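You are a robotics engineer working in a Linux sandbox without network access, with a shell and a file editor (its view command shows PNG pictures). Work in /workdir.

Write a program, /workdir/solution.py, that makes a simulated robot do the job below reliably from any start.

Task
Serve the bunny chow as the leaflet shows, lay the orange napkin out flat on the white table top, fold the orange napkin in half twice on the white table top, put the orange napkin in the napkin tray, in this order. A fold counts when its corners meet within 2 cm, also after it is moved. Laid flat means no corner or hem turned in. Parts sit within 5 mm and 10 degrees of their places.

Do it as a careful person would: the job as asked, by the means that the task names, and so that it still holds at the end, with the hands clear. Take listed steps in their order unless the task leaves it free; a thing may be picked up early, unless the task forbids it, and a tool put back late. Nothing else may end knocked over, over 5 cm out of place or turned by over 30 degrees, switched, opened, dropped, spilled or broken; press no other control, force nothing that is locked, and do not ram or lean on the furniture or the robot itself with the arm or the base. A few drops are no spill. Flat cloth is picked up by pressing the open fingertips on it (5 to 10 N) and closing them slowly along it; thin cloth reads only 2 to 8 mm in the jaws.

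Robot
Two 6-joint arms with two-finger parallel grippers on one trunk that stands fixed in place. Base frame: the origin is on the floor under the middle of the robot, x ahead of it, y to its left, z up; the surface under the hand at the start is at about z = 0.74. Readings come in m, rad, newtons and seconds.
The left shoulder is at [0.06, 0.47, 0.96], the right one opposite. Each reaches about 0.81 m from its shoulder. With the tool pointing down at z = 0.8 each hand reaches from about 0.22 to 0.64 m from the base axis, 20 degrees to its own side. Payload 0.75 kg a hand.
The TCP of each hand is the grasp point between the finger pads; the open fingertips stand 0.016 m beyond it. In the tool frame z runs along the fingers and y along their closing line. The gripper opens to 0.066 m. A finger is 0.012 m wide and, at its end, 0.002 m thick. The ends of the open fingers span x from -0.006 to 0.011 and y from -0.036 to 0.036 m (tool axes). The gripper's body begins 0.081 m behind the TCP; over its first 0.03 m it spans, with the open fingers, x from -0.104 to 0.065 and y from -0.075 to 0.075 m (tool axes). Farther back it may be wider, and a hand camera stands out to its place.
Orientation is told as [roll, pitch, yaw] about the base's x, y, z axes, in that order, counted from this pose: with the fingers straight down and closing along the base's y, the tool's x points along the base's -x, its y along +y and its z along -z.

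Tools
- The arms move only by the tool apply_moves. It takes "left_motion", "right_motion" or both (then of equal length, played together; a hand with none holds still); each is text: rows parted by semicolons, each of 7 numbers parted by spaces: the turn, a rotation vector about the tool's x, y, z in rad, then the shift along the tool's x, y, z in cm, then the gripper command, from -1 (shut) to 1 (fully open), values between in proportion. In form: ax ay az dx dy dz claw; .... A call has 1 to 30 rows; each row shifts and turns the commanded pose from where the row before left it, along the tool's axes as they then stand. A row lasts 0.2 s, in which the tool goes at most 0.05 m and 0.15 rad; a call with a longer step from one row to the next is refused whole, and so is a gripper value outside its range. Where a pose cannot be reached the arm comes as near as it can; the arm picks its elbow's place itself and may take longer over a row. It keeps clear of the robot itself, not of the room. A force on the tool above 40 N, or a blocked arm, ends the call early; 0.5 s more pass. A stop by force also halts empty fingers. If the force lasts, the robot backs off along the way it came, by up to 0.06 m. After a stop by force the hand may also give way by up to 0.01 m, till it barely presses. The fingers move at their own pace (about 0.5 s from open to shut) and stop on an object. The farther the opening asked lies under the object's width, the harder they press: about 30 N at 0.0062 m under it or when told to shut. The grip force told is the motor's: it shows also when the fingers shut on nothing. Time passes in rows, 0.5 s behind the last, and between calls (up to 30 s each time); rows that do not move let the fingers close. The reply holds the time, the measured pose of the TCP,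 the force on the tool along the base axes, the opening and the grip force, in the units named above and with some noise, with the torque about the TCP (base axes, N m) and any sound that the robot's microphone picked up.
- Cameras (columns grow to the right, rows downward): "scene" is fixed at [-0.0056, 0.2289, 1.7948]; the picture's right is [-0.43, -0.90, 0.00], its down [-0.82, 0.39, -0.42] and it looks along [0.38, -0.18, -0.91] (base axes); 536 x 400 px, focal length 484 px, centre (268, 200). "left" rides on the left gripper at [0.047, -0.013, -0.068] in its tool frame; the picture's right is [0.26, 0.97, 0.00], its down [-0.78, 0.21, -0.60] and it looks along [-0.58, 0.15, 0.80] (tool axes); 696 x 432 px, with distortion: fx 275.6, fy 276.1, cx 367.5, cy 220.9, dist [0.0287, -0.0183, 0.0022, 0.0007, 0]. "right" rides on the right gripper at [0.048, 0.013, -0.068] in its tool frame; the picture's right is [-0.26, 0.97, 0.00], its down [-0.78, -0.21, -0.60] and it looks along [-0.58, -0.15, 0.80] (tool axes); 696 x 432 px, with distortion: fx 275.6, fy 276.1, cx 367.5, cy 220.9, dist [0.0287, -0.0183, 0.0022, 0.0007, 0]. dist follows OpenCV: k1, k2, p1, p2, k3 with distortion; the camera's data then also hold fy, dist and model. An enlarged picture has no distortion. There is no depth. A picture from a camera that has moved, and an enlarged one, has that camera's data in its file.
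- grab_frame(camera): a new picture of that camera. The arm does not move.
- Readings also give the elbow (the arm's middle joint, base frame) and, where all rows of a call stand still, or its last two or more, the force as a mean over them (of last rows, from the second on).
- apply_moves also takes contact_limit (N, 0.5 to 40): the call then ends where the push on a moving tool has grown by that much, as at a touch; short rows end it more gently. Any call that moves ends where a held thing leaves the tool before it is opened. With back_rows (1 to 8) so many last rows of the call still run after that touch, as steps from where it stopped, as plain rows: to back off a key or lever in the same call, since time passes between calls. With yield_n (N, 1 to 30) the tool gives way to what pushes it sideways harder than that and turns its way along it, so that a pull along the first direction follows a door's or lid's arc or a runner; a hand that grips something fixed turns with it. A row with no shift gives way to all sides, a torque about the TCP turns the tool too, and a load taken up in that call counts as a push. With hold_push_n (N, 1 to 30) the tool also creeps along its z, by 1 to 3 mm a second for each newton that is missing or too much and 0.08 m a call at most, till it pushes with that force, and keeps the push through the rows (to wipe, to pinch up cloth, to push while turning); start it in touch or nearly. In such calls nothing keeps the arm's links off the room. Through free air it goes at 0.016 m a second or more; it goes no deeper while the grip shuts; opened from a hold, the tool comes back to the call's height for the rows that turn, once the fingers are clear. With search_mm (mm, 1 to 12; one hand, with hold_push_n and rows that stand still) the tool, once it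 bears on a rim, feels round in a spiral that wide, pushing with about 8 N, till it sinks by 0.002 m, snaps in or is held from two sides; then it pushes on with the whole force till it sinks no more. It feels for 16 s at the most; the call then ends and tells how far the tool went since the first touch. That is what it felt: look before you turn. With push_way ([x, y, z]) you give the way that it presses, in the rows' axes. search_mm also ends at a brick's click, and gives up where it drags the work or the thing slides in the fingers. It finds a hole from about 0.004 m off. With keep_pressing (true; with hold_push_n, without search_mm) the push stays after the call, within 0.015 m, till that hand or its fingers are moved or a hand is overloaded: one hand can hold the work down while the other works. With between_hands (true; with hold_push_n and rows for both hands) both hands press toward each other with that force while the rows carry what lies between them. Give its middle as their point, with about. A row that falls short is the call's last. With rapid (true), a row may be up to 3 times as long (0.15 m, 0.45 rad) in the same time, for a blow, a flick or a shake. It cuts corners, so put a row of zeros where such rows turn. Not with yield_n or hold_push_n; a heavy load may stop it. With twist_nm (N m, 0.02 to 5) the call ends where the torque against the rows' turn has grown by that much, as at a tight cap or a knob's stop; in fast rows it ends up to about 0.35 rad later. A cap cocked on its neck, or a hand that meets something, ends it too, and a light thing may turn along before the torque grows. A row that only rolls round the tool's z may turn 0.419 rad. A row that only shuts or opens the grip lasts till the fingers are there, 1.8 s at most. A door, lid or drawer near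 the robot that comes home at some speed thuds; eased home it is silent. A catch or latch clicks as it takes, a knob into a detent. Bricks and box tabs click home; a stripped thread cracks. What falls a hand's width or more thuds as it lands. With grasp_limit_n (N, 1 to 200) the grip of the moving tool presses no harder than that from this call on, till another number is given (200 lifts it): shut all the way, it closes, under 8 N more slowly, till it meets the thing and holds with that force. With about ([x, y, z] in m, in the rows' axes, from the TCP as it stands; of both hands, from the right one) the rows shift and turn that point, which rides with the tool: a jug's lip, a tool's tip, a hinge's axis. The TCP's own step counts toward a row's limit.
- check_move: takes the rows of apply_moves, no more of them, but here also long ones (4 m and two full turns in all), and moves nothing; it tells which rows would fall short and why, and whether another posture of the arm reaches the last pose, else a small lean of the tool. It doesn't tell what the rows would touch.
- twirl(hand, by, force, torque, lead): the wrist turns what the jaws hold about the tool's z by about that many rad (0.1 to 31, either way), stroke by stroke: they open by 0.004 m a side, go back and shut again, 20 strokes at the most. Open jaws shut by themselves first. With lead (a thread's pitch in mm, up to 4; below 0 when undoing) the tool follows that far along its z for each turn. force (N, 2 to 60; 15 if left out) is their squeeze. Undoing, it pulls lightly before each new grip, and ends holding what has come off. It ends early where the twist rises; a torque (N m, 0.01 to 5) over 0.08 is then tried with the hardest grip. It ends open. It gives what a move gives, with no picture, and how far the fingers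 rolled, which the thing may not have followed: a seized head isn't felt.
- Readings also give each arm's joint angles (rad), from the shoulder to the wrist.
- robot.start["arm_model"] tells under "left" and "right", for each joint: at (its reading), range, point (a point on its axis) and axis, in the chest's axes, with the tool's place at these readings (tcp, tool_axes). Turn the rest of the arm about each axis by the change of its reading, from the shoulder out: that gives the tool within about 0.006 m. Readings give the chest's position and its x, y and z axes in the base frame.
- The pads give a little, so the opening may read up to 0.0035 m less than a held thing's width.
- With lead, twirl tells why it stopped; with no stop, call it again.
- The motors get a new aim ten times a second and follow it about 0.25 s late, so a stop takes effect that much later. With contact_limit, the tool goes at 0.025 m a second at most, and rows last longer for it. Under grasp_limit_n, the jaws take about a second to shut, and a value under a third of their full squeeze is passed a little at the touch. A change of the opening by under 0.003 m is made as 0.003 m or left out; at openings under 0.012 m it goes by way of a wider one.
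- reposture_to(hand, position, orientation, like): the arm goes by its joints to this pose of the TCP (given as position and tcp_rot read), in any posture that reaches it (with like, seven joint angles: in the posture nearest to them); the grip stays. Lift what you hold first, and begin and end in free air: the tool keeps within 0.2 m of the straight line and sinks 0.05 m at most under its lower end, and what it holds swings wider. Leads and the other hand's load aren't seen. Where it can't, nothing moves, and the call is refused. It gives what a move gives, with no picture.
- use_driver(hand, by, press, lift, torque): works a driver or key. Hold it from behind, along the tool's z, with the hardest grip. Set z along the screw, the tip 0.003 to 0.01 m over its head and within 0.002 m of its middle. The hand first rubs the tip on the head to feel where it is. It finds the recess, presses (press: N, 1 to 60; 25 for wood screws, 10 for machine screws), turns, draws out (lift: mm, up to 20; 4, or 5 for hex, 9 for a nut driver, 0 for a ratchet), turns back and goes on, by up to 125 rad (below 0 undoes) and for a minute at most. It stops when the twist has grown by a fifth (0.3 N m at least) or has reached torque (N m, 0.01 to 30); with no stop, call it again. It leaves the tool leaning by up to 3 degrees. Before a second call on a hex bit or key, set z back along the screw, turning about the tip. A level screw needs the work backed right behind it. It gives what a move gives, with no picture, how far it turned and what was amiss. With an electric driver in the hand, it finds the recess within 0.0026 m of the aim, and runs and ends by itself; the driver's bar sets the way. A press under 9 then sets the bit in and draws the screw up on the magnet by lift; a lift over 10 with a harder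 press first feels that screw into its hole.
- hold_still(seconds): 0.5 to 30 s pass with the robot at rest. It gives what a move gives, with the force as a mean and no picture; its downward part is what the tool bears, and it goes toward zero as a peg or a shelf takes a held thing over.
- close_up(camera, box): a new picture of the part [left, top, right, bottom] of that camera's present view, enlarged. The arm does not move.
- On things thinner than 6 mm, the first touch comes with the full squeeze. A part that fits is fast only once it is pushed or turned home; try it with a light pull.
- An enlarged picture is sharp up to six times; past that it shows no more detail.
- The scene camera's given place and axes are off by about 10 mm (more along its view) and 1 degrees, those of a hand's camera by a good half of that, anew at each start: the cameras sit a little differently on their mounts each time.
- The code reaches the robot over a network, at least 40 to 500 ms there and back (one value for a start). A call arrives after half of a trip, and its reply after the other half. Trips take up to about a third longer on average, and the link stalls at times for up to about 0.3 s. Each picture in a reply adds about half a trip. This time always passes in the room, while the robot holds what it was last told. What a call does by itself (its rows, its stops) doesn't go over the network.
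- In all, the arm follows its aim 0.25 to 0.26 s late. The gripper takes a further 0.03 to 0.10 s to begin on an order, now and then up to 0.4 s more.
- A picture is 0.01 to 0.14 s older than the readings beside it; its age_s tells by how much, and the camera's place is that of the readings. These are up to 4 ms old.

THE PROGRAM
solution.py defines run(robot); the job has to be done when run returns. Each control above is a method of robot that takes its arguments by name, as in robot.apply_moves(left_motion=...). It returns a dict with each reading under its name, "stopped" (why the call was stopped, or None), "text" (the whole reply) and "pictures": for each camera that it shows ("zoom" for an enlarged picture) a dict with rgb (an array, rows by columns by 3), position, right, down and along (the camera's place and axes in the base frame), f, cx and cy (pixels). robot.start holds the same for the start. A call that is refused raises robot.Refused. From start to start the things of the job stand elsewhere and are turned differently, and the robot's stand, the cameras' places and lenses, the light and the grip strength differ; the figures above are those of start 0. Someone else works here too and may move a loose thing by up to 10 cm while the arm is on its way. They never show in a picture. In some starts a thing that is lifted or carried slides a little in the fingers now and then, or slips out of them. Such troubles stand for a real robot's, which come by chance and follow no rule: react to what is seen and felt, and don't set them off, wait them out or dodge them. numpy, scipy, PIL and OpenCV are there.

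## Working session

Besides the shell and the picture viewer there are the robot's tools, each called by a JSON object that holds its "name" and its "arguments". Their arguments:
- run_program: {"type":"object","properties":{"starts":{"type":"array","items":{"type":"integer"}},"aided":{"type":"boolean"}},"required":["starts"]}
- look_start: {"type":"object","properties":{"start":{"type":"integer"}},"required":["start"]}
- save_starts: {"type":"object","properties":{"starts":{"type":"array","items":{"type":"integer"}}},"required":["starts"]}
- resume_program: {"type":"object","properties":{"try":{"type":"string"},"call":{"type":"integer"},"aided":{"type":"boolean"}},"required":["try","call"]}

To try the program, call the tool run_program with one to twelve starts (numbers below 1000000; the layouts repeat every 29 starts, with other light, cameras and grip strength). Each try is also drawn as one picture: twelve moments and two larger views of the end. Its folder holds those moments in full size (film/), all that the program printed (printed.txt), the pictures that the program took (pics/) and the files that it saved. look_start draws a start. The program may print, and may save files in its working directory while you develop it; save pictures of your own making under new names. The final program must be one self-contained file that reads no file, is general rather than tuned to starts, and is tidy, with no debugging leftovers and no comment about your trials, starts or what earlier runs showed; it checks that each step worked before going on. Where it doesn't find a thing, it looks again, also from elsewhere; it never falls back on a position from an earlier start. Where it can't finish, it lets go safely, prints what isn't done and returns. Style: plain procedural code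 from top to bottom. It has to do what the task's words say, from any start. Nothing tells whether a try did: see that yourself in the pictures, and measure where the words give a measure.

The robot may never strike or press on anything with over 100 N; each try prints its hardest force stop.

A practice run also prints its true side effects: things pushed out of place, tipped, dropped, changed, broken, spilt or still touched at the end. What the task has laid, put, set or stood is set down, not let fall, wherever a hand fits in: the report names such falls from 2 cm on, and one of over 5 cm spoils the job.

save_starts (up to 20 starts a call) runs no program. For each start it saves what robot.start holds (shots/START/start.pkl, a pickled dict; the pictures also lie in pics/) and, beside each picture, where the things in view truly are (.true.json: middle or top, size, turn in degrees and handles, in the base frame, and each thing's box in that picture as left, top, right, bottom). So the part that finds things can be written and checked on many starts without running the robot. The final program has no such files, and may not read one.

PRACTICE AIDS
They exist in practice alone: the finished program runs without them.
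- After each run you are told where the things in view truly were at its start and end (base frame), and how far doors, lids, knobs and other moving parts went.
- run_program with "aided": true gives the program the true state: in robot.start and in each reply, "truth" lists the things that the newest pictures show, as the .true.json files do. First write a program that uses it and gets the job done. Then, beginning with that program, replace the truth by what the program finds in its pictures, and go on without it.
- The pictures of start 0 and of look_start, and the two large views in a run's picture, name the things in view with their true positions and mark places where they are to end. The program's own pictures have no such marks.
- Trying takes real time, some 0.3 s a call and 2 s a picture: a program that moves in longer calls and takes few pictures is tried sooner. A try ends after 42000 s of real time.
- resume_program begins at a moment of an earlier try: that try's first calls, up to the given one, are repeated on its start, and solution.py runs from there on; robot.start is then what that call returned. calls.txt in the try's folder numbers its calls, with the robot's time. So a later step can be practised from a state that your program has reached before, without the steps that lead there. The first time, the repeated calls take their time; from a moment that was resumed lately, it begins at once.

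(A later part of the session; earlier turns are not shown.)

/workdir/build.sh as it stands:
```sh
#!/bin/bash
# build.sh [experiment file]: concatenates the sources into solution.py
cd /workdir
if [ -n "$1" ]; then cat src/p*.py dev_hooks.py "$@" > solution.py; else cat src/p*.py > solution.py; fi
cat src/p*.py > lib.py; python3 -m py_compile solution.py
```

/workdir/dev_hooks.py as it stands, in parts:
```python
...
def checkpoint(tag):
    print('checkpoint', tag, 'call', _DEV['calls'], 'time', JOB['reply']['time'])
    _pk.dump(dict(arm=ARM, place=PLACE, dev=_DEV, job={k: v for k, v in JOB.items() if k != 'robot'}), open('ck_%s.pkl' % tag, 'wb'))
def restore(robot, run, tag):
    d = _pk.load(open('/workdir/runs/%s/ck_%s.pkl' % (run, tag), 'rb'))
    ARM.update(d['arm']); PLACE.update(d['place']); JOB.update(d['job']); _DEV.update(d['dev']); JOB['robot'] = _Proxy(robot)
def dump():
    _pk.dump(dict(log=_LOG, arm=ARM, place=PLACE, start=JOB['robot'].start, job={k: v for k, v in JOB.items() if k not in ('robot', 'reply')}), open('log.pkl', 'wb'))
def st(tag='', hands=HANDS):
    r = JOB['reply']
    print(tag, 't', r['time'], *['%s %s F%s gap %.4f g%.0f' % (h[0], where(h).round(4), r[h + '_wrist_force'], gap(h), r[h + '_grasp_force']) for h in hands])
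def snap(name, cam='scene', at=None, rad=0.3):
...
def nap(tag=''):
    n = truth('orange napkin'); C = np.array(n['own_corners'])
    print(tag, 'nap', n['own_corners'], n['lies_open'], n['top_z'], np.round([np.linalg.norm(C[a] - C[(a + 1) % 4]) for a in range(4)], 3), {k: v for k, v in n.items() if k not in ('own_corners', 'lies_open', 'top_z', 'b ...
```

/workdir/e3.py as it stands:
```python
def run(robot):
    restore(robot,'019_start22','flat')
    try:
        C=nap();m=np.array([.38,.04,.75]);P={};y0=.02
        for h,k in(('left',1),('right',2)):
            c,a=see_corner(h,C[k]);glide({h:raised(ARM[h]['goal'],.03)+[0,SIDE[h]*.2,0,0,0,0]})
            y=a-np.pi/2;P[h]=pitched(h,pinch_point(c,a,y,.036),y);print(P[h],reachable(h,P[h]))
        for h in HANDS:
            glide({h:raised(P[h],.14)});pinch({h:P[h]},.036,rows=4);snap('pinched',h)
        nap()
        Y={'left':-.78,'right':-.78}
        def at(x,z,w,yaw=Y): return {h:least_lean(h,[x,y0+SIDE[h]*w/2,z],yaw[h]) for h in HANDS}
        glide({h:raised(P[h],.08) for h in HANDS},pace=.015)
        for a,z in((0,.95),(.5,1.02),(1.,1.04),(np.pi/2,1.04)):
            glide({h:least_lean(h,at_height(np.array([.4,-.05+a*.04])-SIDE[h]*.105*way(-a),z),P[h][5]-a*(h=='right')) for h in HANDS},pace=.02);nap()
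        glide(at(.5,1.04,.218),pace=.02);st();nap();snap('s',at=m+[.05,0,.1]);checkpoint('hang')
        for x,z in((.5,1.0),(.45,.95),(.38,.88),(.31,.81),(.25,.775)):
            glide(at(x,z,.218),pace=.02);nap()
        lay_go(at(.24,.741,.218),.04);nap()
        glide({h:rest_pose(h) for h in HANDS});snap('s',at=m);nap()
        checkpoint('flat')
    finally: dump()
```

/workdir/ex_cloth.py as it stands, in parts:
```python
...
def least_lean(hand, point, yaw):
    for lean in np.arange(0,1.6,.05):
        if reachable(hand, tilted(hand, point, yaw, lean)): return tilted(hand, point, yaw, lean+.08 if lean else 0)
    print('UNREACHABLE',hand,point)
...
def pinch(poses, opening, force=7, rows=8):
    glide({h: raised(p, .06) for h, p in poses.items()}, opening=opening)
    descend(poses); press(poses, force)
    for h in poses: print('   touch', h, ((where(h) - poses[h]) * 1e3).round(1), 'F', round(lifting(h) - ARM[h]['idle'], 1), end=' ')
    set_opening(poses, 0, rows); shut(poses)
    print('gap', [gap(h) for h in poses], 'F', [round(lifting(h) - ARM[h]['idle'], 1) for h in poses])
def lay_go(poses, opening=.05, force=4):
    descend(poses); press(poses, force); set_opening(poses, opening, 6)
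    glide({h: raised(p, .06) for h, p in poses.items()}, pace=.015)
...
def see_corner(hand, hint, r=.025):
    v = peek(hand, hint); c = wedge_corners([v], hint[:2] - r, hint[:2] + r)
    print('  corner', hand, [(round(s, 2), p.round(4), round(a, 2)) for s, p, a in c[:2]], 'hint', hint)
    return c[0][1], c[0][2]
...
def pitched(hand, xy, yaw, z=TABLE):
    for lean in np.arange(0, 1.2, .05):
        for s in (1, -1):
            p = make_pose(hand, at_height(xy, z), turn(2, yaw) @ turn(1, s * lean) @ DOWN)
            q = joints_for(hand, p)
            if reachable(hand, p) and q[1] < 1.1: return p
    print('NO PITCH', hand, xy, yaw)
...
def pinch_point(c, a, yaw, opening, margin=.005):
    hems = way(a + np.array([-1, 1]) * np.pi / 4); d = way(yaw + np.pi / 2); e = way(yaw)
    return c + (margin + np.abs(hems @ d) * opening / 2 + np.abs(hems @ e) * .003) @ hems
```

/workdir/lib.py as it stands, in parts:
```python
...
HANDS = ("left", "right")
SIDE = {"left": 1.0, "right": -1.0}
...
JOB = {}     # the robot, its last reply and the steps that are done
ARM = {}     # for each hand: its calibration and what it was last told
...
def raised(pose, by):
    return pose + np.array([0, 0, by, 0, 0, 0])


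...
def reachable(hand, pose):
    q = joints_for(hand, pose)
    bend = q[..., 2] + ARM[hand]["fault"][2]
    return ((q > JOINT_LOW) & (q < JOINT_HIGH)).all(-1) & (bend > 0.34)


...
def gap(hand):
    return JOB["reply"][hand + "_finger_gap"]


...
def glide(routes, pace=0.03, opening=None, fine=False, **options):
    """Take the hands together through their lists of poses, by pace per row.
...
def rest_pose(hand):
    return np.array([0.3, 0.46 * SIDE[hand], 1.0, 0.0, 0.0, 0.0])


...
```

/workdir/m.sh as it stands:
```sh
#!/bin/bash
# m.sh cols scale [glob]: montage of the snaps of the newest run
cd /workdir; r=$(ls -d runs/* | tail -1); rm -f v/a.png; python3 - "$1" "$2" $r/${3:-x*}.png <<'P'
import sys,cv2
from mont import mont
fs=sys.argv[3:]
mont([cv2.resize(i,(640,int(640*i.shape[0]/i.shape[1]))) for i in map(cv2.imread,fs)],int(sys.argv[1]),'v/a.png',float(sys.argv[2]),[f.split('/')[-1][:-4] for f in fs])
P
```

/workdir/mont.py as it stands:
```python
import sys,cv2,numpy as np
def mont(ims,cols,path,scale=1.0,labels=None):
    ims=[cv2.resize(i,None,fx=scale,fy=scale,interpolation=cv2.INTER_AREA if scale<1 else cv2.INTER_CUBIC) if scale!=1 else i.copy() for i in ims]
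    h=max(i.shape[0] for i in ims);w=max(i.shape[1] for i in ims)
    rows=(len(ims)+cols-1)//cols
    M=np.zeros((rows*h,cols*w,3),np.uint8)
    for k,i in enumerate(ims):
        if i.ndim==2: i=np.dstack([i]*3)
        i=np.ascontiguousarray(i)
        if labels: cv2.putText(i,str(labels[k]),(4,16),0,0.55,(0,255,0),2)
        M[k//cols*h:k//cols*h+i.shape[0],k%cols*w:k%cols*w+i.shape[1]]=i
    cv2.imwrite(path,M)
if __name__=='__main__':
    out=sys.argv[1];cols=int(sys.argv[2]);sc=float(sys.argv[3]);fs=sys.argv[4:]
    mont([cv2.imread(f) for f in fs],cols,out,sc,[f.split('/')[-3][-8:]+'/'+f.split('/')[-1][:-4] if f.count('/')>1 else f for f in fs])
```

View /workdir/v/a.png

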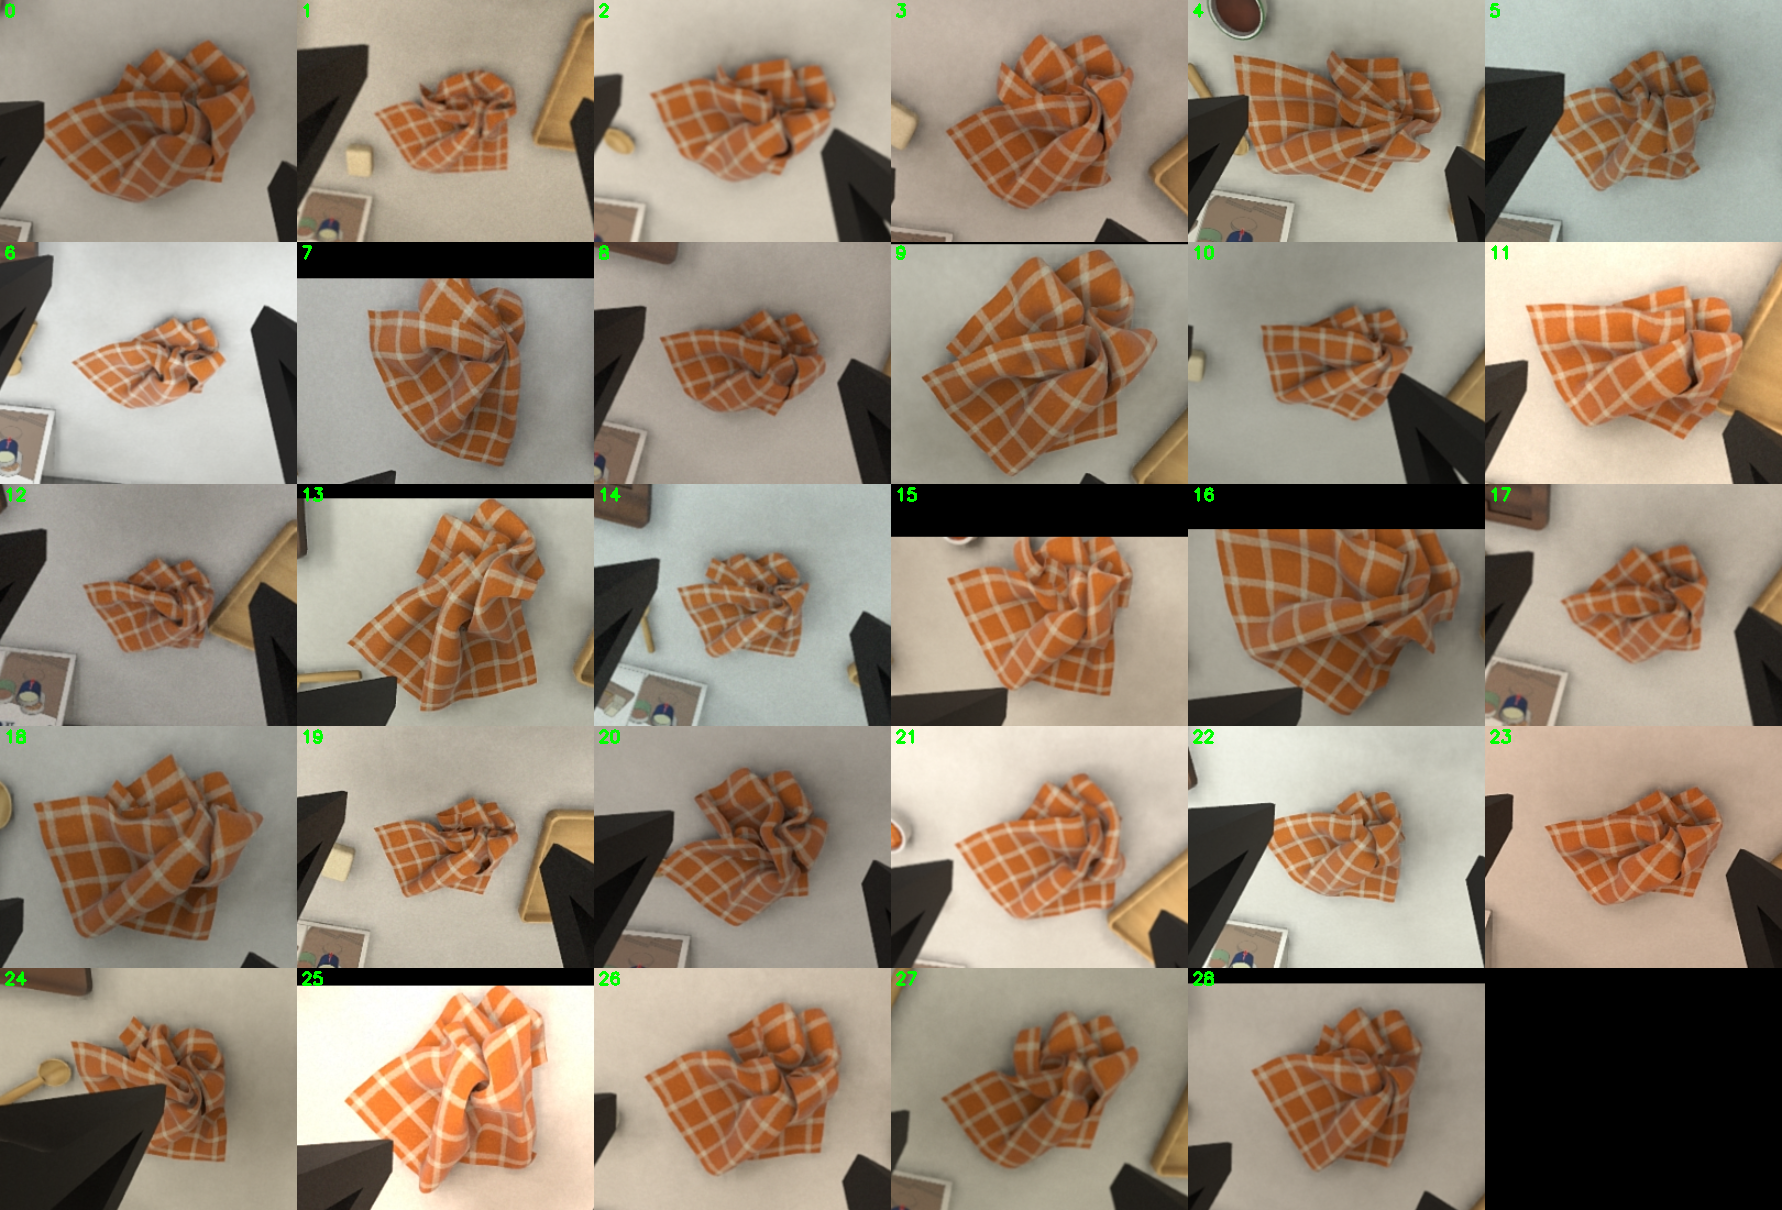

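```bash
cd /workdir; python3 - <<'E'
s=open('e3.py').read()
s=s.replace("""        for h,k in(('left',1),('right',2)):
            c,a=see_corner(h,C[k]);glide({h:raised(ARM[h]['goal'],.03)+[0,SIDE[h]*.2,0,0,0,0]})
            y=a-np.pi/2;P[h]=pitched(h,pinch_point(c,a,y,.036),y);print(P[h],reachable(h,P[h]))
        for h in HANDS:
            glide({h:raised(P[h],.14)});pinch({h:P[h]},.036,rows=4);snap('pinched',h)
""","""        for h,k in(('right',2),('left',1)):
          for t in range(3):
            C=nap();c,a=see_corner(h,C[k])
            y=a-np.pi/2-(.5 if h=='right' else 0);P[h]=pitched(h,pinch_point(c,a,y,.036,.008),y);print(P[h],reachable(h,P[h]))
            glide({h:raised(P[h],.14)});pinch({h:P[h]},.036,force=9,rows=6);snap('pinched',h)
            if gap(h)>.001: break
            glide({h:raised(P[h],.1)})
""")
open('e3.py','w').write(s)
E
./build.sh ex_cloth.py e3.py
```

```text
(no output)
```

{"name": "resume_program", "arguments": {"try": "019_start22", "call": 90, "aided": true}}

```text
start 22: the program ran to its end; ended at 212 s after 44 calls; force stops 0; side effects: none; picture: runs/023_start22/film.png
truly, at the start (base frame, m): serving board middle [0.325, -0.299, 0.748], turned -81.0 degrees; curry-filled loaf middle [0.277, -0.521, 0.77], turned -167.0 degrees; bread plug middle [0.429, -0.491, 0.752], turned 92.0 degrees; sambal spoon middle [0.514, -0.201, 0.746], turned 0.0 degrees; carrot sambal dish middle [0.568, -0.402, 0.756], turned 98.0 degrees; chutney dish middle [0.485, -0.295, 0.756], turned -160.0 degrees; raita dish middle [0.476, -0.378, 0.756], turned -80.0 degrees; orange napkin middle [0.421, 0.041, 0.76], its own corners [[0.404, 0.067, 0.74], [0.37, 0.008, 0.746], [0.425, -0.1, 0.746], [0.503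, 0.092, 0.741]], 31% lying open; white table top top [0.506, -0.06, 0.74], turned -90.0 degrees; tray top [0.304, 0.348, 0.745], turned -91.0 degrees; leaflet middle [0.705, -0.26, 0.873], turned -90.0 degrees; napkin tray middle [0.304, 0.348, 0.754], turned -91.0 degrees
truly, at the end (base frame, m): serving board middle [0.325, -0.299, 0.748], turned -81.0 degrees; curry-filled loaf middle [0.277, -0.521, 0.77], turned -167.0 degrees; bread plug middle [0.429, -0.491, 0.752], turned 92.0 degrees; sambal spoon middle [0.514, -0.201, 0.746], turned 0.0 degrees; carrot sambal dish middle [0.568, -0.402, 0.756], turned 98.0 degrees; chutney dish middle [0.485, -0.295, 0.756], turned -160.0 degrees; raita dish middle [0.476, -0.378, 0.756], turned -80.0 degrees; orange napkin middle [0.321, 0.037, 0.744], its own corners [[0.372, 0.179, 0.746], [0.206, 0.11, 0.741], [0.212, -0.12, 0.742], [0.419, -0.083, 0.741]], 76% lying open; white table top top [0.506, -0.06, 0.74], turned -90.0 degrees; tray top [0.304, 0.348, 0.745], turned -91.0 degrees; napkin tray middle [0.304, 0.348, 0.754], turned -91.0 degrees
left [(0.87, array([ 0.2675, -0.103 ]), np.float64(0.7)), (0.56, array([ 0.2885, -0.1045]), np.float64(0.77))] hint [ 0.27  -0.102  0.741]
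[ 0.2923 -0.0822  0.74    0.     -0.15   -0.8727] True
   touch left [  1.9  -4.6   2.6  -6.9 -17.9  -0.9] F 9.1 gap [0.0019] F [9.6]
 nap [[0.278, 0.173, 0.741], [0.284, -0.098, 0.741], [0.55, -0.08, 0.741], [0.515, 0.117, 0.741]] 0.84 0.763 [0.271 0.267 0.2   0.244] {}
 nap [[0.264, 0.102, 0.741], [0.285, -0.052, 0.904], [0.519, -0.049, 0.91], [0.504, 0.029, 0.741]] 0.48 0.936 [0.225 0.234 0.187 0.251] {}
 nap [[0.256, 0.024, 0.763], [0.3, 0.017, 0.978], [0.505, -0.081, 0.983], [0.474, -0.095, 0.76]] 0.14 1.009 [0.22  0.227 0.226 0.248] {}
 nap [[0.286, 0.105, 0.79], [0.334, 0.076, 1.005], [0.464, -0.103, 1.002], [0.439, -0.097, 0.779]] 0.12 1.034 [0.222 0.221 0.224 0.254] {}
 nap [[0.329, 0.165, 0.802], [0.389, 0.117, 1.014], [0.401, -0.098, 1.008], [0.389, -0.079, 0.783]] 0.12 1.042 [0.225 0.215 0.226 0.252] {}
 t 189.1 l [ 0.4963  0.1296  1.0301  0.0312 -0.2514 -0.7904] F[-9.4, 6.4, -2.8] gap 0.0019 g26 r [ 0.4999 -0.0905  1.0317  0.3039 -0.0265 -0.7878] F[-6.3, -5.2, -1.2] gap 0.0018 g26
 nap [[0.438, 0.161, 0.789], [0.488, 0.121, 1.015], [0.506, -0.093, 1.015], [0.488, -0.098, 0.794]] 0.12 1.044 [0.235 0.215 0.222 0.264] {}
checkpoint hang call 122 time 189.1
 nap [[0.429, 0.161, 0.753], [0.487, 0.121, 0.975], [0.505, -0.093, 0.979], [0.485, -0.098, 0.758]] 0.14 1.007 [0.233 0.215 0.222 0.265] {}
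 nap [[0.434, 0.168, 0.747], [0.439, 0.121, 0.926], [0.451, -0.097, 0.927], [0.489, -0.093, 0.741]] 0.25 0.955 [0.185 0.218 0.19  0.267] {}
 nap [[0.433, 0.17, 0.745], [0.365, 0.121, 0.853], [0.38, -0.099, 0.846], [0.488, -0.093, 0.741]] 0.47 0.874 [0.137 0.221 0.151 0.269] {}
 nap [[0.413, 0.172, 0.746], [0.295, 0.119, 0.79], [0.311, -0.102, 0.781], [0.469, -0.091, 0.741]] 0.62 0.808 [0.137 0.222 0.163 0.269] {}
 nap [[0.374, 0.177, 0.745], [0.237, 0.119, 0.758], [0.249, -0.102, 0.748], [0.43, -0.083, 0.741]] 0.68 0.776 [0.149 0.222 0.182 0.266] {}
   [130] stop: None [('right hand out of reach, approached as far as the arm can', "row 1 (row 1: the arm would meet the robot's body; short by 0.004 m and 0.0 rad)")]
 nap [[0.372, 0.179, 0.746], [0.206, 0.11, 0.741], [0.212, -0.12, 0.742], [0.419, -0.083, 0.741]] 0.76 0.768 [0.18  0.23  0.21  0.266] {}
 nap [[0.372, 0.179, 0.746], [0.206, 0.11, 0.741], [0.212, -0.12, 0.742], [0.419, -0.083, 0.741]] 0.76 0.768 [0.18  0.23  0.21  0.266] {}
checkpoint flat call 134 time 212.2
```

```bash
cd /workdir; ./m.sh 2 1; head -12 runs/023_start22/printed.txt | cut -c1-200
```

```text
 nap [[0.289, 0.167, 0.74], [0.263, -0.094, 0.741], [0.551, -0.102, 0.742], [0.504, 0.13, 0.741]] 0.82 0.766 [0.262 0.288 0.237 0.218] {}
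 nap [[0.289, 0.167, 0.74], [0.263, -0.094, 0.741], [0.551, -0.102, 0.742], [0.504, 0.13, 0.741]] 0.82 0.766 [0.262 0.288 0.237 0.218] {}
  corner right [(0.72, array([ 0.5485, -0.1075]), np.float64(2.44)), (0.58, array([ 0.547, -0.094]), np.float64(2.44))] hint [ 0.551 -0.102  0.742]
[ 0.5303 -0.0829  0.74    0.     -0.2     0.3727] True
   touch right [ 1.6  4.1  1.4  5.6 -9.9  4.2] F 9.5 gap [0.0019] F [8.0]
 nap [[0.29, 0.167, 0.741], [0.27, -0.102, 0.741], [0.55, -0.08, 0.741], [0.519, 0.118, 0.741]] 0.81 0.764 [0.27  0.281 0.2   0.234] {}
  corner left [(0.87, array([ 0.2675, -0.103 ]), np.float64(0.7)), (0.56, array([ 0.2885, -0.1045]), np.float64(0.77))] hint [ 0.27  -0.102  0.741]
[ 0.2923 -0.0822  0.74    0.     -0.15   -0.8727] True
   touch left [  1.9  -4.6   2.6  -6.9 -17.9  -0.9] F 9.1 gap [0.0019] F [9.6]
 nap [[0.278, 0.173, 0.741], [0.284, -0.098, 0.741], [0.55, -0.08, 0.741], [0.515, 0.117, 0.741]] 0.84 0.763 [0.271 0.267 0.2   0.244] {}
 nap [[0.264, 0.102, 0.741], [0.285, -0.052, 0.904], [0.519, -0.049, 0.91], [0.504, 0.029, 0.741]] 0.48 0.936 [0.225 0.234 0.187 0.251] {}
 nap [[0.256, 0.024, 0.763], [0.3, 0.017, 0.978], [0.505, -0.081, 0.983], [0.474, -0.095, 0.76]] 0.14 1.009 [0.22  0.227 0.226 0.248] {}
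```

View /workdir/v/a.png

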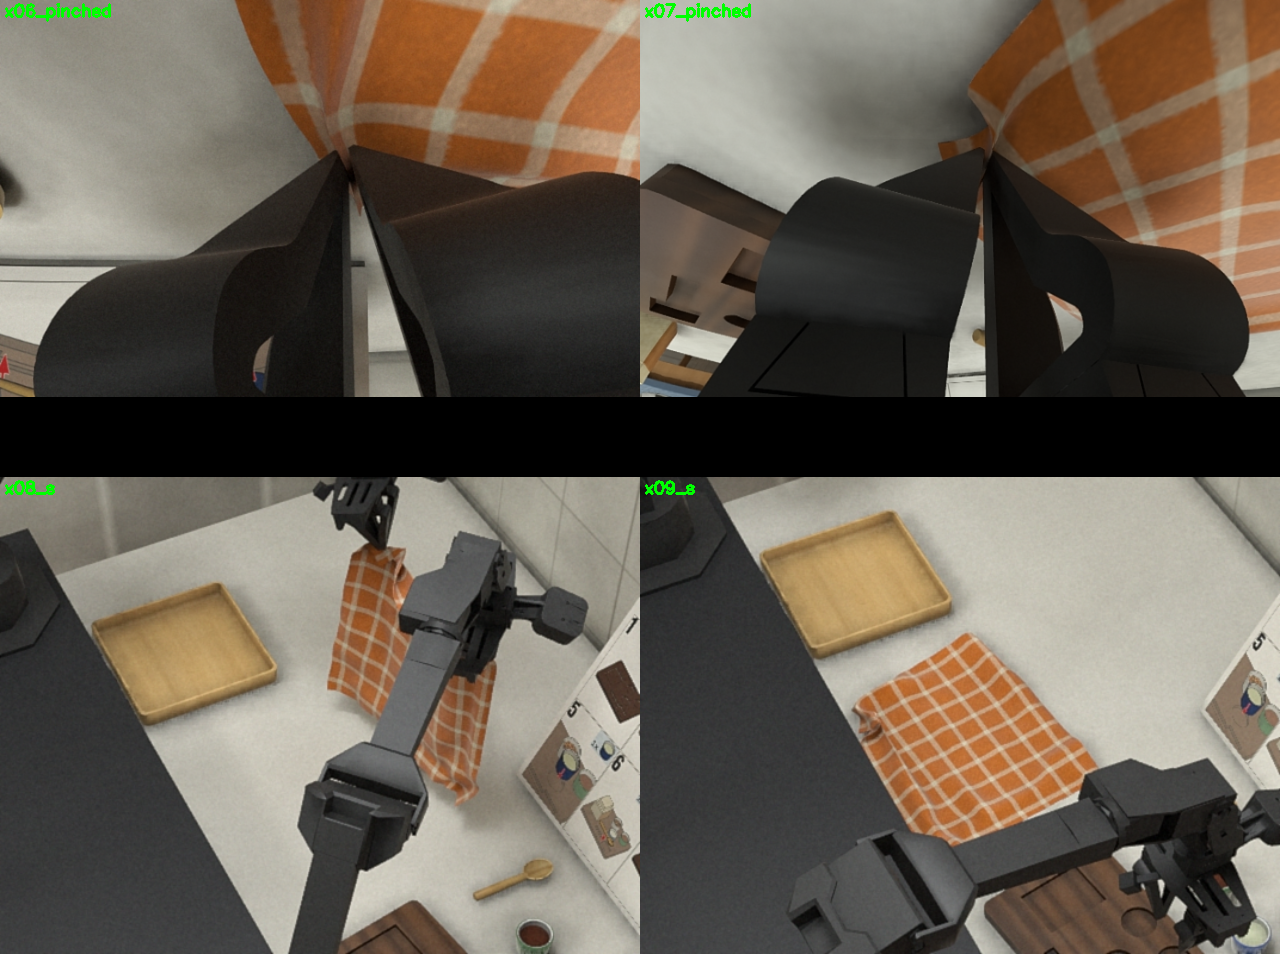

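```bash
cd /workdir; for r in 014 015 016; do echo == $r; cat runs/${r}_start13/printed.txt | cut -c1-200; done; tail -22 runs/016_start13/solution.py; echo; cat runs/019_start22/printed.txt | cut -c1-200
```

```text
== 014
 nap [[0.351, 0.074, 0.74], [0.337, 0.007, 0.755], [0.47, -0.067, 0.741], [0.454, 0.163, 0.743]] 0.35 0.8 [0.07  0.153 0.231 0.136] {}
[0.4361 0.1317 0.74   0.     0.     1.0516] True
[ 0.4412 -0.0455  0.74    0.      0.     -0.6416] True
touch t 91.3 l [ 0.4411  0.1283  0.7413 -0.0247  0.0044  1.0531] F[-8.2, 6.5, 8.3] gap 0.0442 g1
pinched t 95.2 l [ 0.4456  0.1243  0.7404 -0.0436  0.0074  1.0534] F[-4.0, 2.6, 10.5] gap 0.0019 g27
touch t 108.6 r [ 0.4451 -0.042   0.7417  0.0181  0.0007 -0.6431] F[-10.4, -10.6, 9.7] gap 0.0438 g0
pinched t 111.6 r [ 0.4481 -0.0386  0.7417  0.0342 -0.0016 -0.643 ] F[8.3, 9.4, 11.7] gap 0.0019 g26
 nap [[0.351, 0.074, 0.74], [0.337, 0.008, 0.755], [0.471, -0.063, 0.745], [0.469, 0.153, 0.741]] 0.34 0.793 [0.069 0.152 0.216 0.142] {}
lift t 113.8 l [ 0.4329  0.132   0.7605  0.0256 -0.0021  1.0548] F[2.1, -1.1, -5.9] gap 0.0019 g26 r [ 0.4409 -0.0486  0.7599 -0.0217 -0.0048 -0.6387] F[13.2, 13.8, -5.1] gap 0.0019 g26
renewed t 115.5 l [ 0.4308  0.1345  0.7749  0.0305 -0.004   1.0539] F[9.9, -8.5, -5.5] gap 0.0019 g26 r [ 0.4375 -0.0513  0.7685 -0.0339 -0.0012 -0.6406] F[11.1, 13.0, -5.8] gap 0.0019 g26
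[array([0.4361, 0.1317, 0.7933, 0.    , 0.    , 1.0516]), array([ 0.4412, -0.0455,  0.7916,  0.    ,  0.    , -0.6416])]
checkpoint a call 68 time 115.5
{'left': array([0.47  , 0.157 , 1.05  , 0.    , 0.    , 1.0516]), 'right': array([ 0.47  , -0.063 ,  1.05  ,  0.3267, -0.0478, -0.6495])}
up t 119.1 l [0.4668 0.1518 1.041  0.0217 0.0017 1.0435] F[-14.8, 8.6, -7.2] gap 0.0019 g26 r [ 0.4673 -0.0586  1.0283  0.2846 -0.0385 -0.6405] F[7.4, 9.1, 1.6] gap 0.0019 g26
 nap [[0.509, 0.124, 0.813], [0.434, -0.07, 0.795], [0.491, -0.082, 1.031], [0.491, 0.176, 1.028]] 0.19 1.051 [0.209 0.243 0.258 0.222] {}
checkpoint b call 72 time 119.1
== 015
renew miss [ 0.7  0.2 -2.2 -0.7  5.6 -1.3] lag [-2. -7. -1.  1.  3. -3.] F [2.1, 0.7, 1.3] [-0.1, -0.19, -0.01]
[0.55   0.25   0.74   0.     0.     1.1485] [-0.4042  0.9064  1.1499 -0.0519  1.04   -1.5009]
hi miss [-3.4  1.8 -5.1 13.3  1.7 -1.8] lag [ -1.  -4. -10.   2.   1.  -4.] F [-0.2, 1.3, 3.5] [0.15, 0.16, -0.06]
lo miss [-2.1  1.1 -4.5 10.3  1.5 -5. ] lag [-1. -7. -2.  2. -1. -7.] F [0.7, -0.1, 3.4] [0.01, 0.25, 0.02]
hover miss [-2.2  0.7 -1.8 10.6 -1.7  3.3] lag [  0. -11.  -2.  -0.  -8.  -1.] F [-6.8, 3.2, 3.6] [0.01, 0.24, 0.02]
on miss [-0.6 -0.6 -0.7  3.8  1.   1.1] lag [  1. -14.   2.   1. -13.   0.] F [-9.7, 4.4, 3.2] [0.08, 0.23, -0.01]
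press miss [ 1.  -0.9 -1.  -3.3 -0.6  1.1] lag [ 1. -9.  2. -1. -5.  1.] F [-4.1, 1.4, 6.9] [0.07, 0.41, -0.06]
press miss [ 1.  -0.9 -1.1 -3.3 -0.6  1.1] lag [ 1. -3.  2. -1. -5.  1.] F [-2.1, 1.3, 8.9] [0.26, 0.43, -0.03]
press miss [ 1.1 -0.9 -1.3 -1.3 -0.8  1.1] lag [ 1.  1.  6. -1. -8.  1.] F [-11.9, 4.8, 12.5] [-0.06, -0.06, -0.03]
press miss [ 1.2 -1.  -1.4 -1.3 -0.8  1.1] lag [ 1.  7.  7. -1. -9.  1.] F [-2.9, 1.8, 16.1] [0.21, 0.59, -0.07]
press miss [ 1.7 -1.6 -1.5  0.8  1.   1.3] lag [  1.   8.  15.   1. -15.   0.] F [-13.6, 6.3, 19.3] [-0.22, -0.29, 0.01]
elbow miss [ 1.8 -1.5 -1.5 -1.3 -0.9  1.3] lag [  2.  10.  18.  -1. -11.   2.] F [-0.7, 0.6, 17.0] [-0.16, -0.03, 0.0]
up miss [ -4.7   2.4 -22.7  50.4  -2.1   2.2] lag [  0. -42.  -2.  -2.  -7.   3.] F [2.6, -1.4, -6.0] [-0.09, -0.19, 0.03]
[0.35   0.55   0.74   0.     0.     1.8392] [ 0.2906  0.3506  2.2926 -0.0519  0.4531 -1.4968]
hi miss [-0.5 -0.4 -1.   4.   0.1 -2.2] lag [ 1. -4.  1.  0. -1. -2.] F [1.5, 0.1, 3.0] [-0.09, 0.17, 0.02]
lo miss [-1.1 -1.1 -0.8  5.   4.7 -3.8] lag [ -1.  -2.  -1.   9.  -2. -12.] F [0.6, 0.3, 3.9] [-0.03, 0.25, -0.08]
hover miss [-2.1 -0.5 -0.8  9.5  0.4  3.2] lag [ -2.  -5.  -2.  10.  -8. -10.] F [-2.9, -0.6, 4.6] [-0.1, 0.25, 0.05]
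on miss [ 0.4  1.1  0.1 -4.9 -4.7  4.9] lag [-1. -4. -3. -0. -3.  4.] F [-2.0, -1.0, 4.2] [-0.11, 0.21, 0.04]
press miss [-0.2  0.7 -1.6 -0.9 -4.8  4.8] lag [-0. -4. -2. -1. -2.  4.] F [-3.1, -0.7, 3.1] [0.07, -0.21, -0.02]
press miss [-0.3  0.8 -2.2 -0.9 -4.7  4.7] lag [-1.  1. -3. -0.  1.  4.] F [1.3, 0.7, 9.1] [-0.21, 0.46, -0.02]
press miss [-0.4  0.7 -2.3 -0.9 -4.6  4.7] lag [-1.  6. -3. -0.  1.  4.] F [-0.7, -0.3, 12.7] [-0.21, 0.33, -0.06]
press miss [-0.4  0.9 -2.6  2.1 -4.8  4.7] lag [-1. 10. -0. -1. -3.  4.] F [-5.4, -2.3, 15.7] [-0.12, -0.21, 0.06]
press miss [-0.4  0.9 -2.7  2.1 -4.8  4.7] lag [-1. 16. -0. -1. -2.  4.] F [-4.0, -0.7, 24.5] [-0.28, 0.39, 0.05]
elbow miss [-0.4  1.  -2.6  3.2 -2.7  4.8] lag [-3. 15.  7.  4. -4. -2.] F [-3.4, -0.3, 20.5] [-0.04, -0.19, -0.06]
up miss [ -4.9  -0.4 -10.1  28.7  -2.    1.3] lag [ -1. -23. -12.  -3.   7.   1.] F [0.5, 0.6, -6.6] [0.04, -0.22, 0.03]
[0.24  0.12  0.74  0.    0.    0.475] [-1.0744  0.53    1.9188 -0.0519  0.6475 -1.4976]
hi miss [ 0.7  2.7 -2.7 10.9  4.4 -1.6] lag [ -7.  -7.   0.   6.  -4. -12.] F [0.3, -0.4, 4.3] [0.17, 0.17, -0.02]
lo miss [ 0.9  1.6 -2.3 10.2 -0.6 -1. ] lag [-4. -8.  5. -1. -7. -4.] F [0.0, 0.2, 4.1] [0.15, 0.17, 0.05]
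hover miss [-0.1 -0.5  0.7 -2.2 -0.3  3.2] lag [-3. -6.  4. -2. -6.  1.] F [1.1, -1.8, 4.0] [0.21, 0.08, -0.1]
on miss [-0.6  0.1 -0.5 -2.2  0.2  4.7] lag [-1. -6.  1. -1. -1.  7.] F [1.6, -1.0, 7.2] [0.12, 0.06, -0.03]
press miss [-0.6 -0.1 -0.6 -4.3 -0.7  4.7] lag [-1.  0. -1. -3.  2.  8.] F [1.1, 0.7, 10.4] [0.09, 0.11, 0.07]
press miss [-0.6 -0.2 -0.6 -4.   1.6  0.7] lag [-2.  6.  0.  1.  2.  0.] F [-0.9, 3.4, 12.3] [0.16, 0.01, -0.02]
press miss [-0.5 -0.3 -0.7 -4.1  0.5  0.7] lag [-1. 12.  1. -1.  2.  2.] F [-3.1, 5.4, 17.7] [0.05, 0.21, 0.02]
press miss [-0.5 -0.9 -0.6 -2.1  0.3  0.8] lag [-1. 16.  5. -1. -3.  3.] F [-4.5, 9.0, 21.5] [-0.53, -0.26, -0.05]
press miss [-0.4 -1.1 -0.7 -4.1  0.4  0.7] lag [-1. 22.  4. -1.  0.  3.] F [-1.8, 5.1, 27.0] [-0.09, 0.05, -0.04]
elbow miss [-0.6 -1.1 -0.7 -4.   1.5  0.7] lag [-1. 22. 10.  1.  0.  1.] F [-0.6, 1.5, 24.9] [-0.38, -0.3, -0.07]
up miss [ -2.5   4.2 -15.7  40.7  -3.1   2.2] lag [  2. -35.  -8.  -4.   2.   6.] F [0.1, -1.4, -5.9] [-0.12, -0.14, -0.01]
== 016
up t 122.4 l [ 0.4972  0.1558  1.0335 -0.1695  0.02    1.0384] F[-14.2, 3.4, -7.0] gap 0.0019 g26 r [ 0.4953 -0.0614  1.0412  0.386  -0.0654 -0.6487] F[1.8, 7.1, -5.6] gap 0.0019 g26
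 nap [[0.531, 0.142, 0.803], [0.472, -0.09, 0.806], [0.521, -0.084, 1.044], [0.523, 0.177, 1.021]] 0.2 1.055 [0.239 0.243 0.262 0.221] {}
up t 124.9 l [ 0.4942  0.1571  1.0375 -0.1268  0.0184  1.0273] F[12.3, -16.7, 2.8] gap 0.0019 g26 r [ 0.494  -0.0635  1.0401  0.376  -0.0606 -0.6389] F[-2.0, 7.6, -5.6] gap 0.0019 g26
 nap [[0.532, 0.139, 0.809], [0.467, -0.083, 0.804], [0.52, -0.085, 1.042], [0.519, 0.177, 1.022]] 0.21 1.053 [0.231 0.244 0.263 0.217] {}
up t 127.7 l [ 0.4914  0.158   1.039  -0.1316  0.0188  1.0207] F[2.7, -15.0, -4.9] gap 0.0019 g26 r [ 0.489  -0.0658  1.0429  0.3863 -0.0671 -0.634 ] F[13.2, 24.2, 3.7] gap 0.0019 g26
 nap [[0.526, 0.145, 0.81], [0.458, -0.084, 0.807], [0.516, -0.086, 1.045], [0.517, 0.177, 1.022]] 0.2 1.056 [0.239 0.245 0.264 0.215] {}
 nap [[0.533, 0.143, 0.768], [0.462, -0.079, 0.759], [0.513, -0.086, 0.994], [0.516, 0.175, 0.977]] 0.2 1.005 [0.233 0.241 0.262 0.212] {}
 nap [[0.485, 0.187, 0.741], [0.447, -0.086, 0.741], [0.462, -0.087, 0.953], [0.467, 0.175, 0.926]] 0.22 0.965 [0.276 0.213 0.263 0.186] {}
 nap [[0.48, 0.192, 0.741], [0.453, -0.093, 0.741], [0.393, -0.086, 0.877], [0.395, 0.177, 0.861]] 0.41 0.89 [0.286 0.149 0.263 0.148] {}
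 nap [[0.475, 0.192, 0.741], [0.453, -0.094, 0.741], [0.325, -0.084, 0.812], [0.326, 0.178, 0.795]] 0.6 0.824 [0.287 0.147 0.263 0.159] {}
 nap [[0.457, 0.198, 0.756], [0.452, -0.092, 0.742], [0.279, -0.084, 0.776], [0.281, 0.179, 0.759]] 0.66 0.788 [0.29  0.176 0.264 0.177] {}
   [101] stop: None [('left hand out of reach, approached as far as the arm can', "row 1 (row 1: the arm can't take that pose from this posture; short by 0.0 m and 0.105 rad)")]
 nap [[0.449, 0.201, 0.765], [0.456, -0.083, 0.742], [0.279, -0.086, 0.747], [0.278, 0.198, 0.741]] 0.69 0.769 [0.285 0.177 0.284 0.173] {}
 nap [[0.449, 0.201, 0.765], [0.456, -0.083, 0.742], [0.279, -0.086, 0.747], [0.278, 0.198, 0.741]] 0.69 0.769 [0.285 0.177 0.284 0.173] {}
checkpoint c call 104 time 149.9
    set_opening(poses, 0, rows)
    print('gap', [gap(h) for h in poses], 'F', [round(lifting(h) - ARM[h]['idle'], 1) for h in poses])
def lay_go(poses, opening=.05, force=4):
    descend(poses); press(poses, force); set_opening(poses, opening, 6)
    glide({h: raised(p, .06) for h, p in poses.items()}, pace=.015)
def run(robot):
    restore(robot,'014_start13','b')
    try:
        m=np.array([.37,.05,.75]);y0=.047
        Y={h:ARM[h]['goal'][5] for h in HANDS}
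        def at(x,z,w,yaw=Y): return {h:least_lean(h,[x,y0+SIDE[h]*w/2,z],yaw[h]) for h in HANDS}
        for w in(.23,.24,.25):
            glide(at(.5,1.04,w),pace=.02);trim(HANDS,.002,.004,2);st('up');nap()
        snap('s',at=m+[.05,0,.1]);snap('l','left');snap('r','right')
        Y2={'left':np.pi*.75,'right':-np.pi*.75}
        glide(at(.5,1.04,.24),pace=.02)
        for x,z in((.5,1.0),(.45,.96),(.38,.89),(.31,.82),(.26,.775)):
            glide(at(x,z,.24),pace=.02);nap();snap('s',at=m)
        lay_go(at(.245,.741,.235));nap()
        glide({h:rest_pose(h) for h in HANDS});snap('s',at=m);nap()
        checkpoint('c')
    finally: dump()

 nap [[0.398, 0.13, 0.775], [0.375, -0.096, 0.786], [0.451, -0.082, 1.03], [0.456, 0.136, 1.005]] 0.14 1.035 [0.227 0.256 0.219 0.237] {}
 t 119.9 l [ 0.2722  0.1206  1.0287  0.0335 -0.0054  0.7861] F[8.0, -12.2, 4.2] gap 0.0018 g26 r [ 0.2724 -0.077   1.0251 -0.0259 -0.0089 -0.7814] F[8.2, 14.3, 2.0] gap 0.0024 g3
 nap [[0.247, 0.15, 0.788], [0.218, -0.085, 0.787], [0.302, -0.085, 1.029], [0.308, 0.141, 1.016]] 0.15 1.042 [0.237 0.256 0.226 0.236] {}
checkpoint hang call 75 time 119.9
 nap [[0.255, 0.143, 0.75], [0.226, -0.083, 0.747], [0.3, -0.086, 0.99], [0.307, 0.141, 0.979]] 0.13 1.005 [0.228 0.254 0.227 0.235] {}
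 nap [[0.257, 0.143, 0.741], [0.243, -0.091, 0.741], [0.355, -0.09, 0.945], [0.361, 0.141, 0.932]] 0.27 0.958 [0.234 0.233 0.231 0.217] {}
 nap [[0.261, 0.151, 0.741], [0.242, -0.092, 0.741], [0.422, -0.089, 0.875], [0.43, 0.14, 0.862]] 0.44 0.887 [0.244 0.224 0.23  0.208] {}
 nap [[0.269, 0.151, 0.741], [0.244, -0.096, 0.741], [0.495, -0.09, 0.805], [0.498, 0.135, 0.788]] 0.62 0.816 [0.248 0.259 0.226 0.234] {}
 nap [[0.286, 0.163, 0.74], [0.255, -0.099, 0.741], [0.532, -0.088, 0.769], [0.531, 0.135, 0.747]] 0.73 0.783 [0.264 0.279 0.224 0.247] {}
 nap [[0.289, 0.167, 0.74], [0.263, -0.094, 0.741], [0.551, -0.102, 0.742], [0.504, 0.13, 0.741]] 0.82 0.766 [0.262 0.288 0.237 0.218] {}
 nap [[0.289, 0.167, 0.74], [0.263, -0.094, 0.741], [0.551, -0.102, 0.742], [0.504, 0.13, 0.741]] 0.82 0.766 [0.262 0.288 0.237 0.218] {}
checkpoint flat call 90 time 146.3
```

```bash
cd /workdir; cat > e3.py <<'E'
def run(robot):
    restore(robot,'023_start22','hang')
    try:
        C=nap();m=np.array([.38,.04,.75]);y0=.02
        Y={'left':-2.44,'right':.37-1.57}
        def at(x,z,w,yaw=Y): return {h:least_lean(h,[x,y0+SIDE[h]*w/2,z],yaw[h]) for h in HANDS}
        glide(at(.54,1.04,.22),pace=.02);st();nap();snap('s',at=m+[.05,0,.1])
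        for f in np.linspace(0,1.45,8):
            glide(at(.55-.29*np.sin(f),.74+.265*np.cos(f),.22),pace=.02);nap()
        lay_go(at(.255,.741,.22),.04);nap()
        glide({h:rest_pose(h)-[.1,0,0,0,0,0] for h in HANDS});snap('s',at=m,rad=.22);nap()
        checkpoint('flat')
    finally: dump()
E
./build.sh ex_cloth.py e3.py
```

```text
(no output)
```

{"name": "resume_program", "arguments": {"try": "023_start22", "call": 122, "aided": true}}

```text
start 22: the program ran to its end; ended at 224 s after 25 calls; force stops 0; side effects: none; picture: runs/024_start22/film.png
truly, at the start (base frame, m): serving board middle [0.325, -0.299, 0.748], turned -81.0 degrees; curry-filled loaf middle [0.277, -0.521, 0.77], turned -167.0 degrees; bread plug middle [0.429, -0.491, 0.752], turned 92.0 degrees; sambal spoon middle [0.514, -0.201, 0.746], turned 0.0 degrees; carrot sambal dish middle [0.568, -0.402, 0.756], turned 98.0 degrees; chutney dish middle [0.485, -0.295, 0.756], turned -160.0 degrees; raita dish middle [0.476, -0.378, 0.756], turned -80.0 degrees; orange napkin middle [0.421, 0.041, 0.76], its own corners [[0.404, 0.067, 0.74], [0.37, 0.008, 0.746], [0.425, -0.1, 0.746], [0.503, 0.092, 0.741]], 31% lying open; white table top top [0.506, -0.06, 0.74], turned -90.0 degrees; tray top [0.304, 0.348, 0.745], turned -91.0 degrees; leaflet middle [0.705, -0.26, 0.873], turned -90.0 degrees; napkin tray middle [0.304, 0.348, 0.754], turned -91.0 degrees
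truly, at the end (base frame, m): serving board middle [0.325, -0.299, 0.748], turned -81.0 degrees; curry-filled loaf middle [0.277, -0.521, 0.77], turned -167.0 degrees; bread plug middle [0.429, -0.491, 0.752], turned 92.0 degrees; sambal spoon middle [0.514, -0.201, 0.746], turned 0.0 degrees; carrot sambal dish middle [0.568, -0.402, 0.756], turned 98.0 degrees; chutney dish middle [0.485, -0.295, 0.756], turned -160.0 degrees; raita dish middle [0.476, -0.378, 0.756], turned -80.0 degrees; orange napkin middle [0.339, 0.028, 0.743], its own corners [[0.471, 0.175, 0.741], [0.224, 0.15, 0.741], [0.239, -0.106, 0.741], [0.445, -0.073, 0.741]], 78% lying open; white table top top [0.506, -0.06, 0.74], turned -90.0 degrees; tray top [0.304, 0.348, 0.745], turned -91.0 degrees; napkin tray middle [0.304, 0.348, 0.754], turned -91.0 degrees
7], [0.529, -0.082, 0.781]] 0.14 1.029 [0.217 0.227 0.216 0.262] {}
 nap [[0.543, 0.178, 0.76], [0.55, 0.141, 0.974], [0.549, -0.089, 0.976], [0.536, -0.086, 0.759]] 0.15 1.007 [0.217 0.23  0.217 0.264] {}
 nap [[0.506, 0.184, 0.742], [0.492, 0.142, 0.96], [0.492, -0.094, 0.958], [0.502, -0.074, 0.741]] 0.19 0.989 [0.222 0.236 0.218 0.258] {}
 nap [[0.496, 0.166, 0.741], [0.435, 0.141, 0.945], [0.431, -0.098, 0.959], [0.45, -0.083, 0.741]] 0.26 0.988 [0.214 0.239 0.219 0.253] {}
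 nap [[0.486, 0.177, 0.741], [0.38, 0.143, 0.922], [0.38, -0.097, 0.921], [0.451, -0.069, 0.741]] 0.41 0.95 [0.212 0.24  0.196 0.248] {}
 nap [[0.475, 0.175, 0.741], [0.337, 0.145, 0.889], [0.336, -0.099, 0.887], [0.446, -0.073, 0.741]] 0.52 0.916 [0.205 0.244 0.185 0.25 ] {}
 nap [[0.47, 0.175, 0.741], [0.297, 0.144, 0.844], [0.301, -0.101, 0.846], [0.446, -0.073, 0.741]] 0.63 0.875 [0.204 0.245 0.181 0.249] {}
 nap [[0.47, 0.175, 0.741], [0.273, 0.143, 0.804], [0.275, -0.098, 0.808], [0.446, -0.073, 0.741]] 0.71 0.837 [0.209 0.241 0.185 0.249] {}
 nap [[0.471, 0.175, 0.741], [0.261, 0.141, 0.752], [0.262, -0.099, 0.756], [0.446, -0.073, 0.741]] 0.76 0.785 [0.213 0.24  0.186 0.249] {}
   [134] stop: None [('right hand out of reach, approached as far as the arm can', "row 2 (row 2: the arm would meet the robot's body; short by 0.003 m and 0.0 rad)")]
   [135] stop: None [('right hand out of reach, approached as far as the arm can', "row 1 (row 1: the arm would meet the robot's body; short by 0.01 m and 0.0 rad)")]
   [136] stop: None [('right hand out of reach, approached as far as the arm can', "row 1 (row 1: the arm would meet the robot's body; short by 0.003 m and 0.0 rad)")]
   [139] stop: None [('right hand out of reach, approached as far as the arm can', "row 1 (row 1: the arm would meet the robot's body; short by 0.004 m and 0.0 rad)")]
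   [140] stop: None [('right hand out of reach, approached as far as the arm can', "row 1 (row 1: the arm would meet the robot's body; short by 0.003 m and 0.0 rad)")]
   [142] stop: None [('right hand out of reach, approached as far as the arm can', "row 1 (row 1: the arm would meet the robot's body; short by 0.003 m and 0.0 rad)")]
 nap [[0.471, 0.175, 0.741], [0.224, 0.15, 0.741], [0.239, -0.106, 0.741], [0.445, -0.073, 0.741]] 0.78 0.766 [0.248 0.256 0.209 0.249] {}
 nap [[0.471, 0.175, 0.741], [0.224, 0.15, 0.741], [0.239, -0.106, 0.741], [0.445, -0.073, 0.741]] 0.78 0.766 [0.248 0.256 0.209 0.249] {}
checkpoint flat call 147 time 224.2
```

```bash
cd /workdir; ./m.sh 2 1
```

```text
(no output)
```

View /workdir/v/a.png

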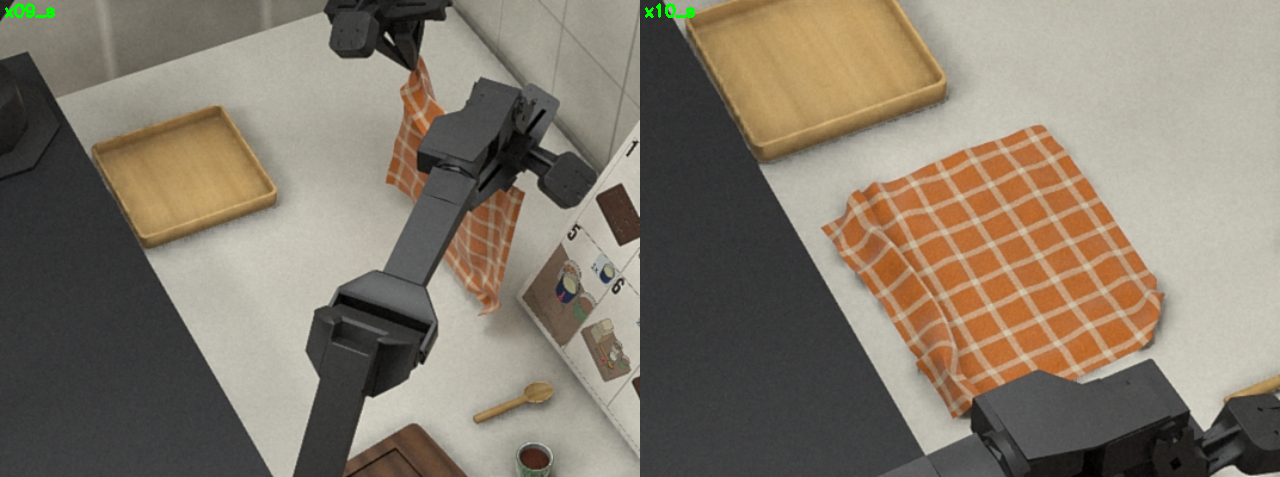

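```bash
cd /workdir; cat > e3.py <<'E'
def run(robot):
    restore(robot,'023_start22','hang')
    try:
        C=nap();m=np.array([.38,.04,.75]);y0=.1
        snap('s',at=C[3],rad=.06)
        Y={'left':-2.44,'right':.37-1.57}
        def at(x,z,w,yaw=Y): return {h:least_lean(h,[x,y0+SIDE[h]*w/2,z],yaw[h]) for h in HANDS}
        glide(at(.45,1.1,.22),pace=.02);C=nap();snap('s',at=C[3],rad=.08);snap('l','left');snap('r','right')
        for k in range(3):
            glide(at(.40,1.1,.22),pace=.05);glide(at(.48,1.1,.22),pace=.05)
        JOB['reply']=JOB['robot'].hold_still(seconds=3)
        C=nap();snap('s',at=C[3],rad=.08);snap('s',at=C.mean(0),rad=.2)
    finally: dump()
E
./build.sh ex_cloth.py e3.py
```

```text
(no output)
```

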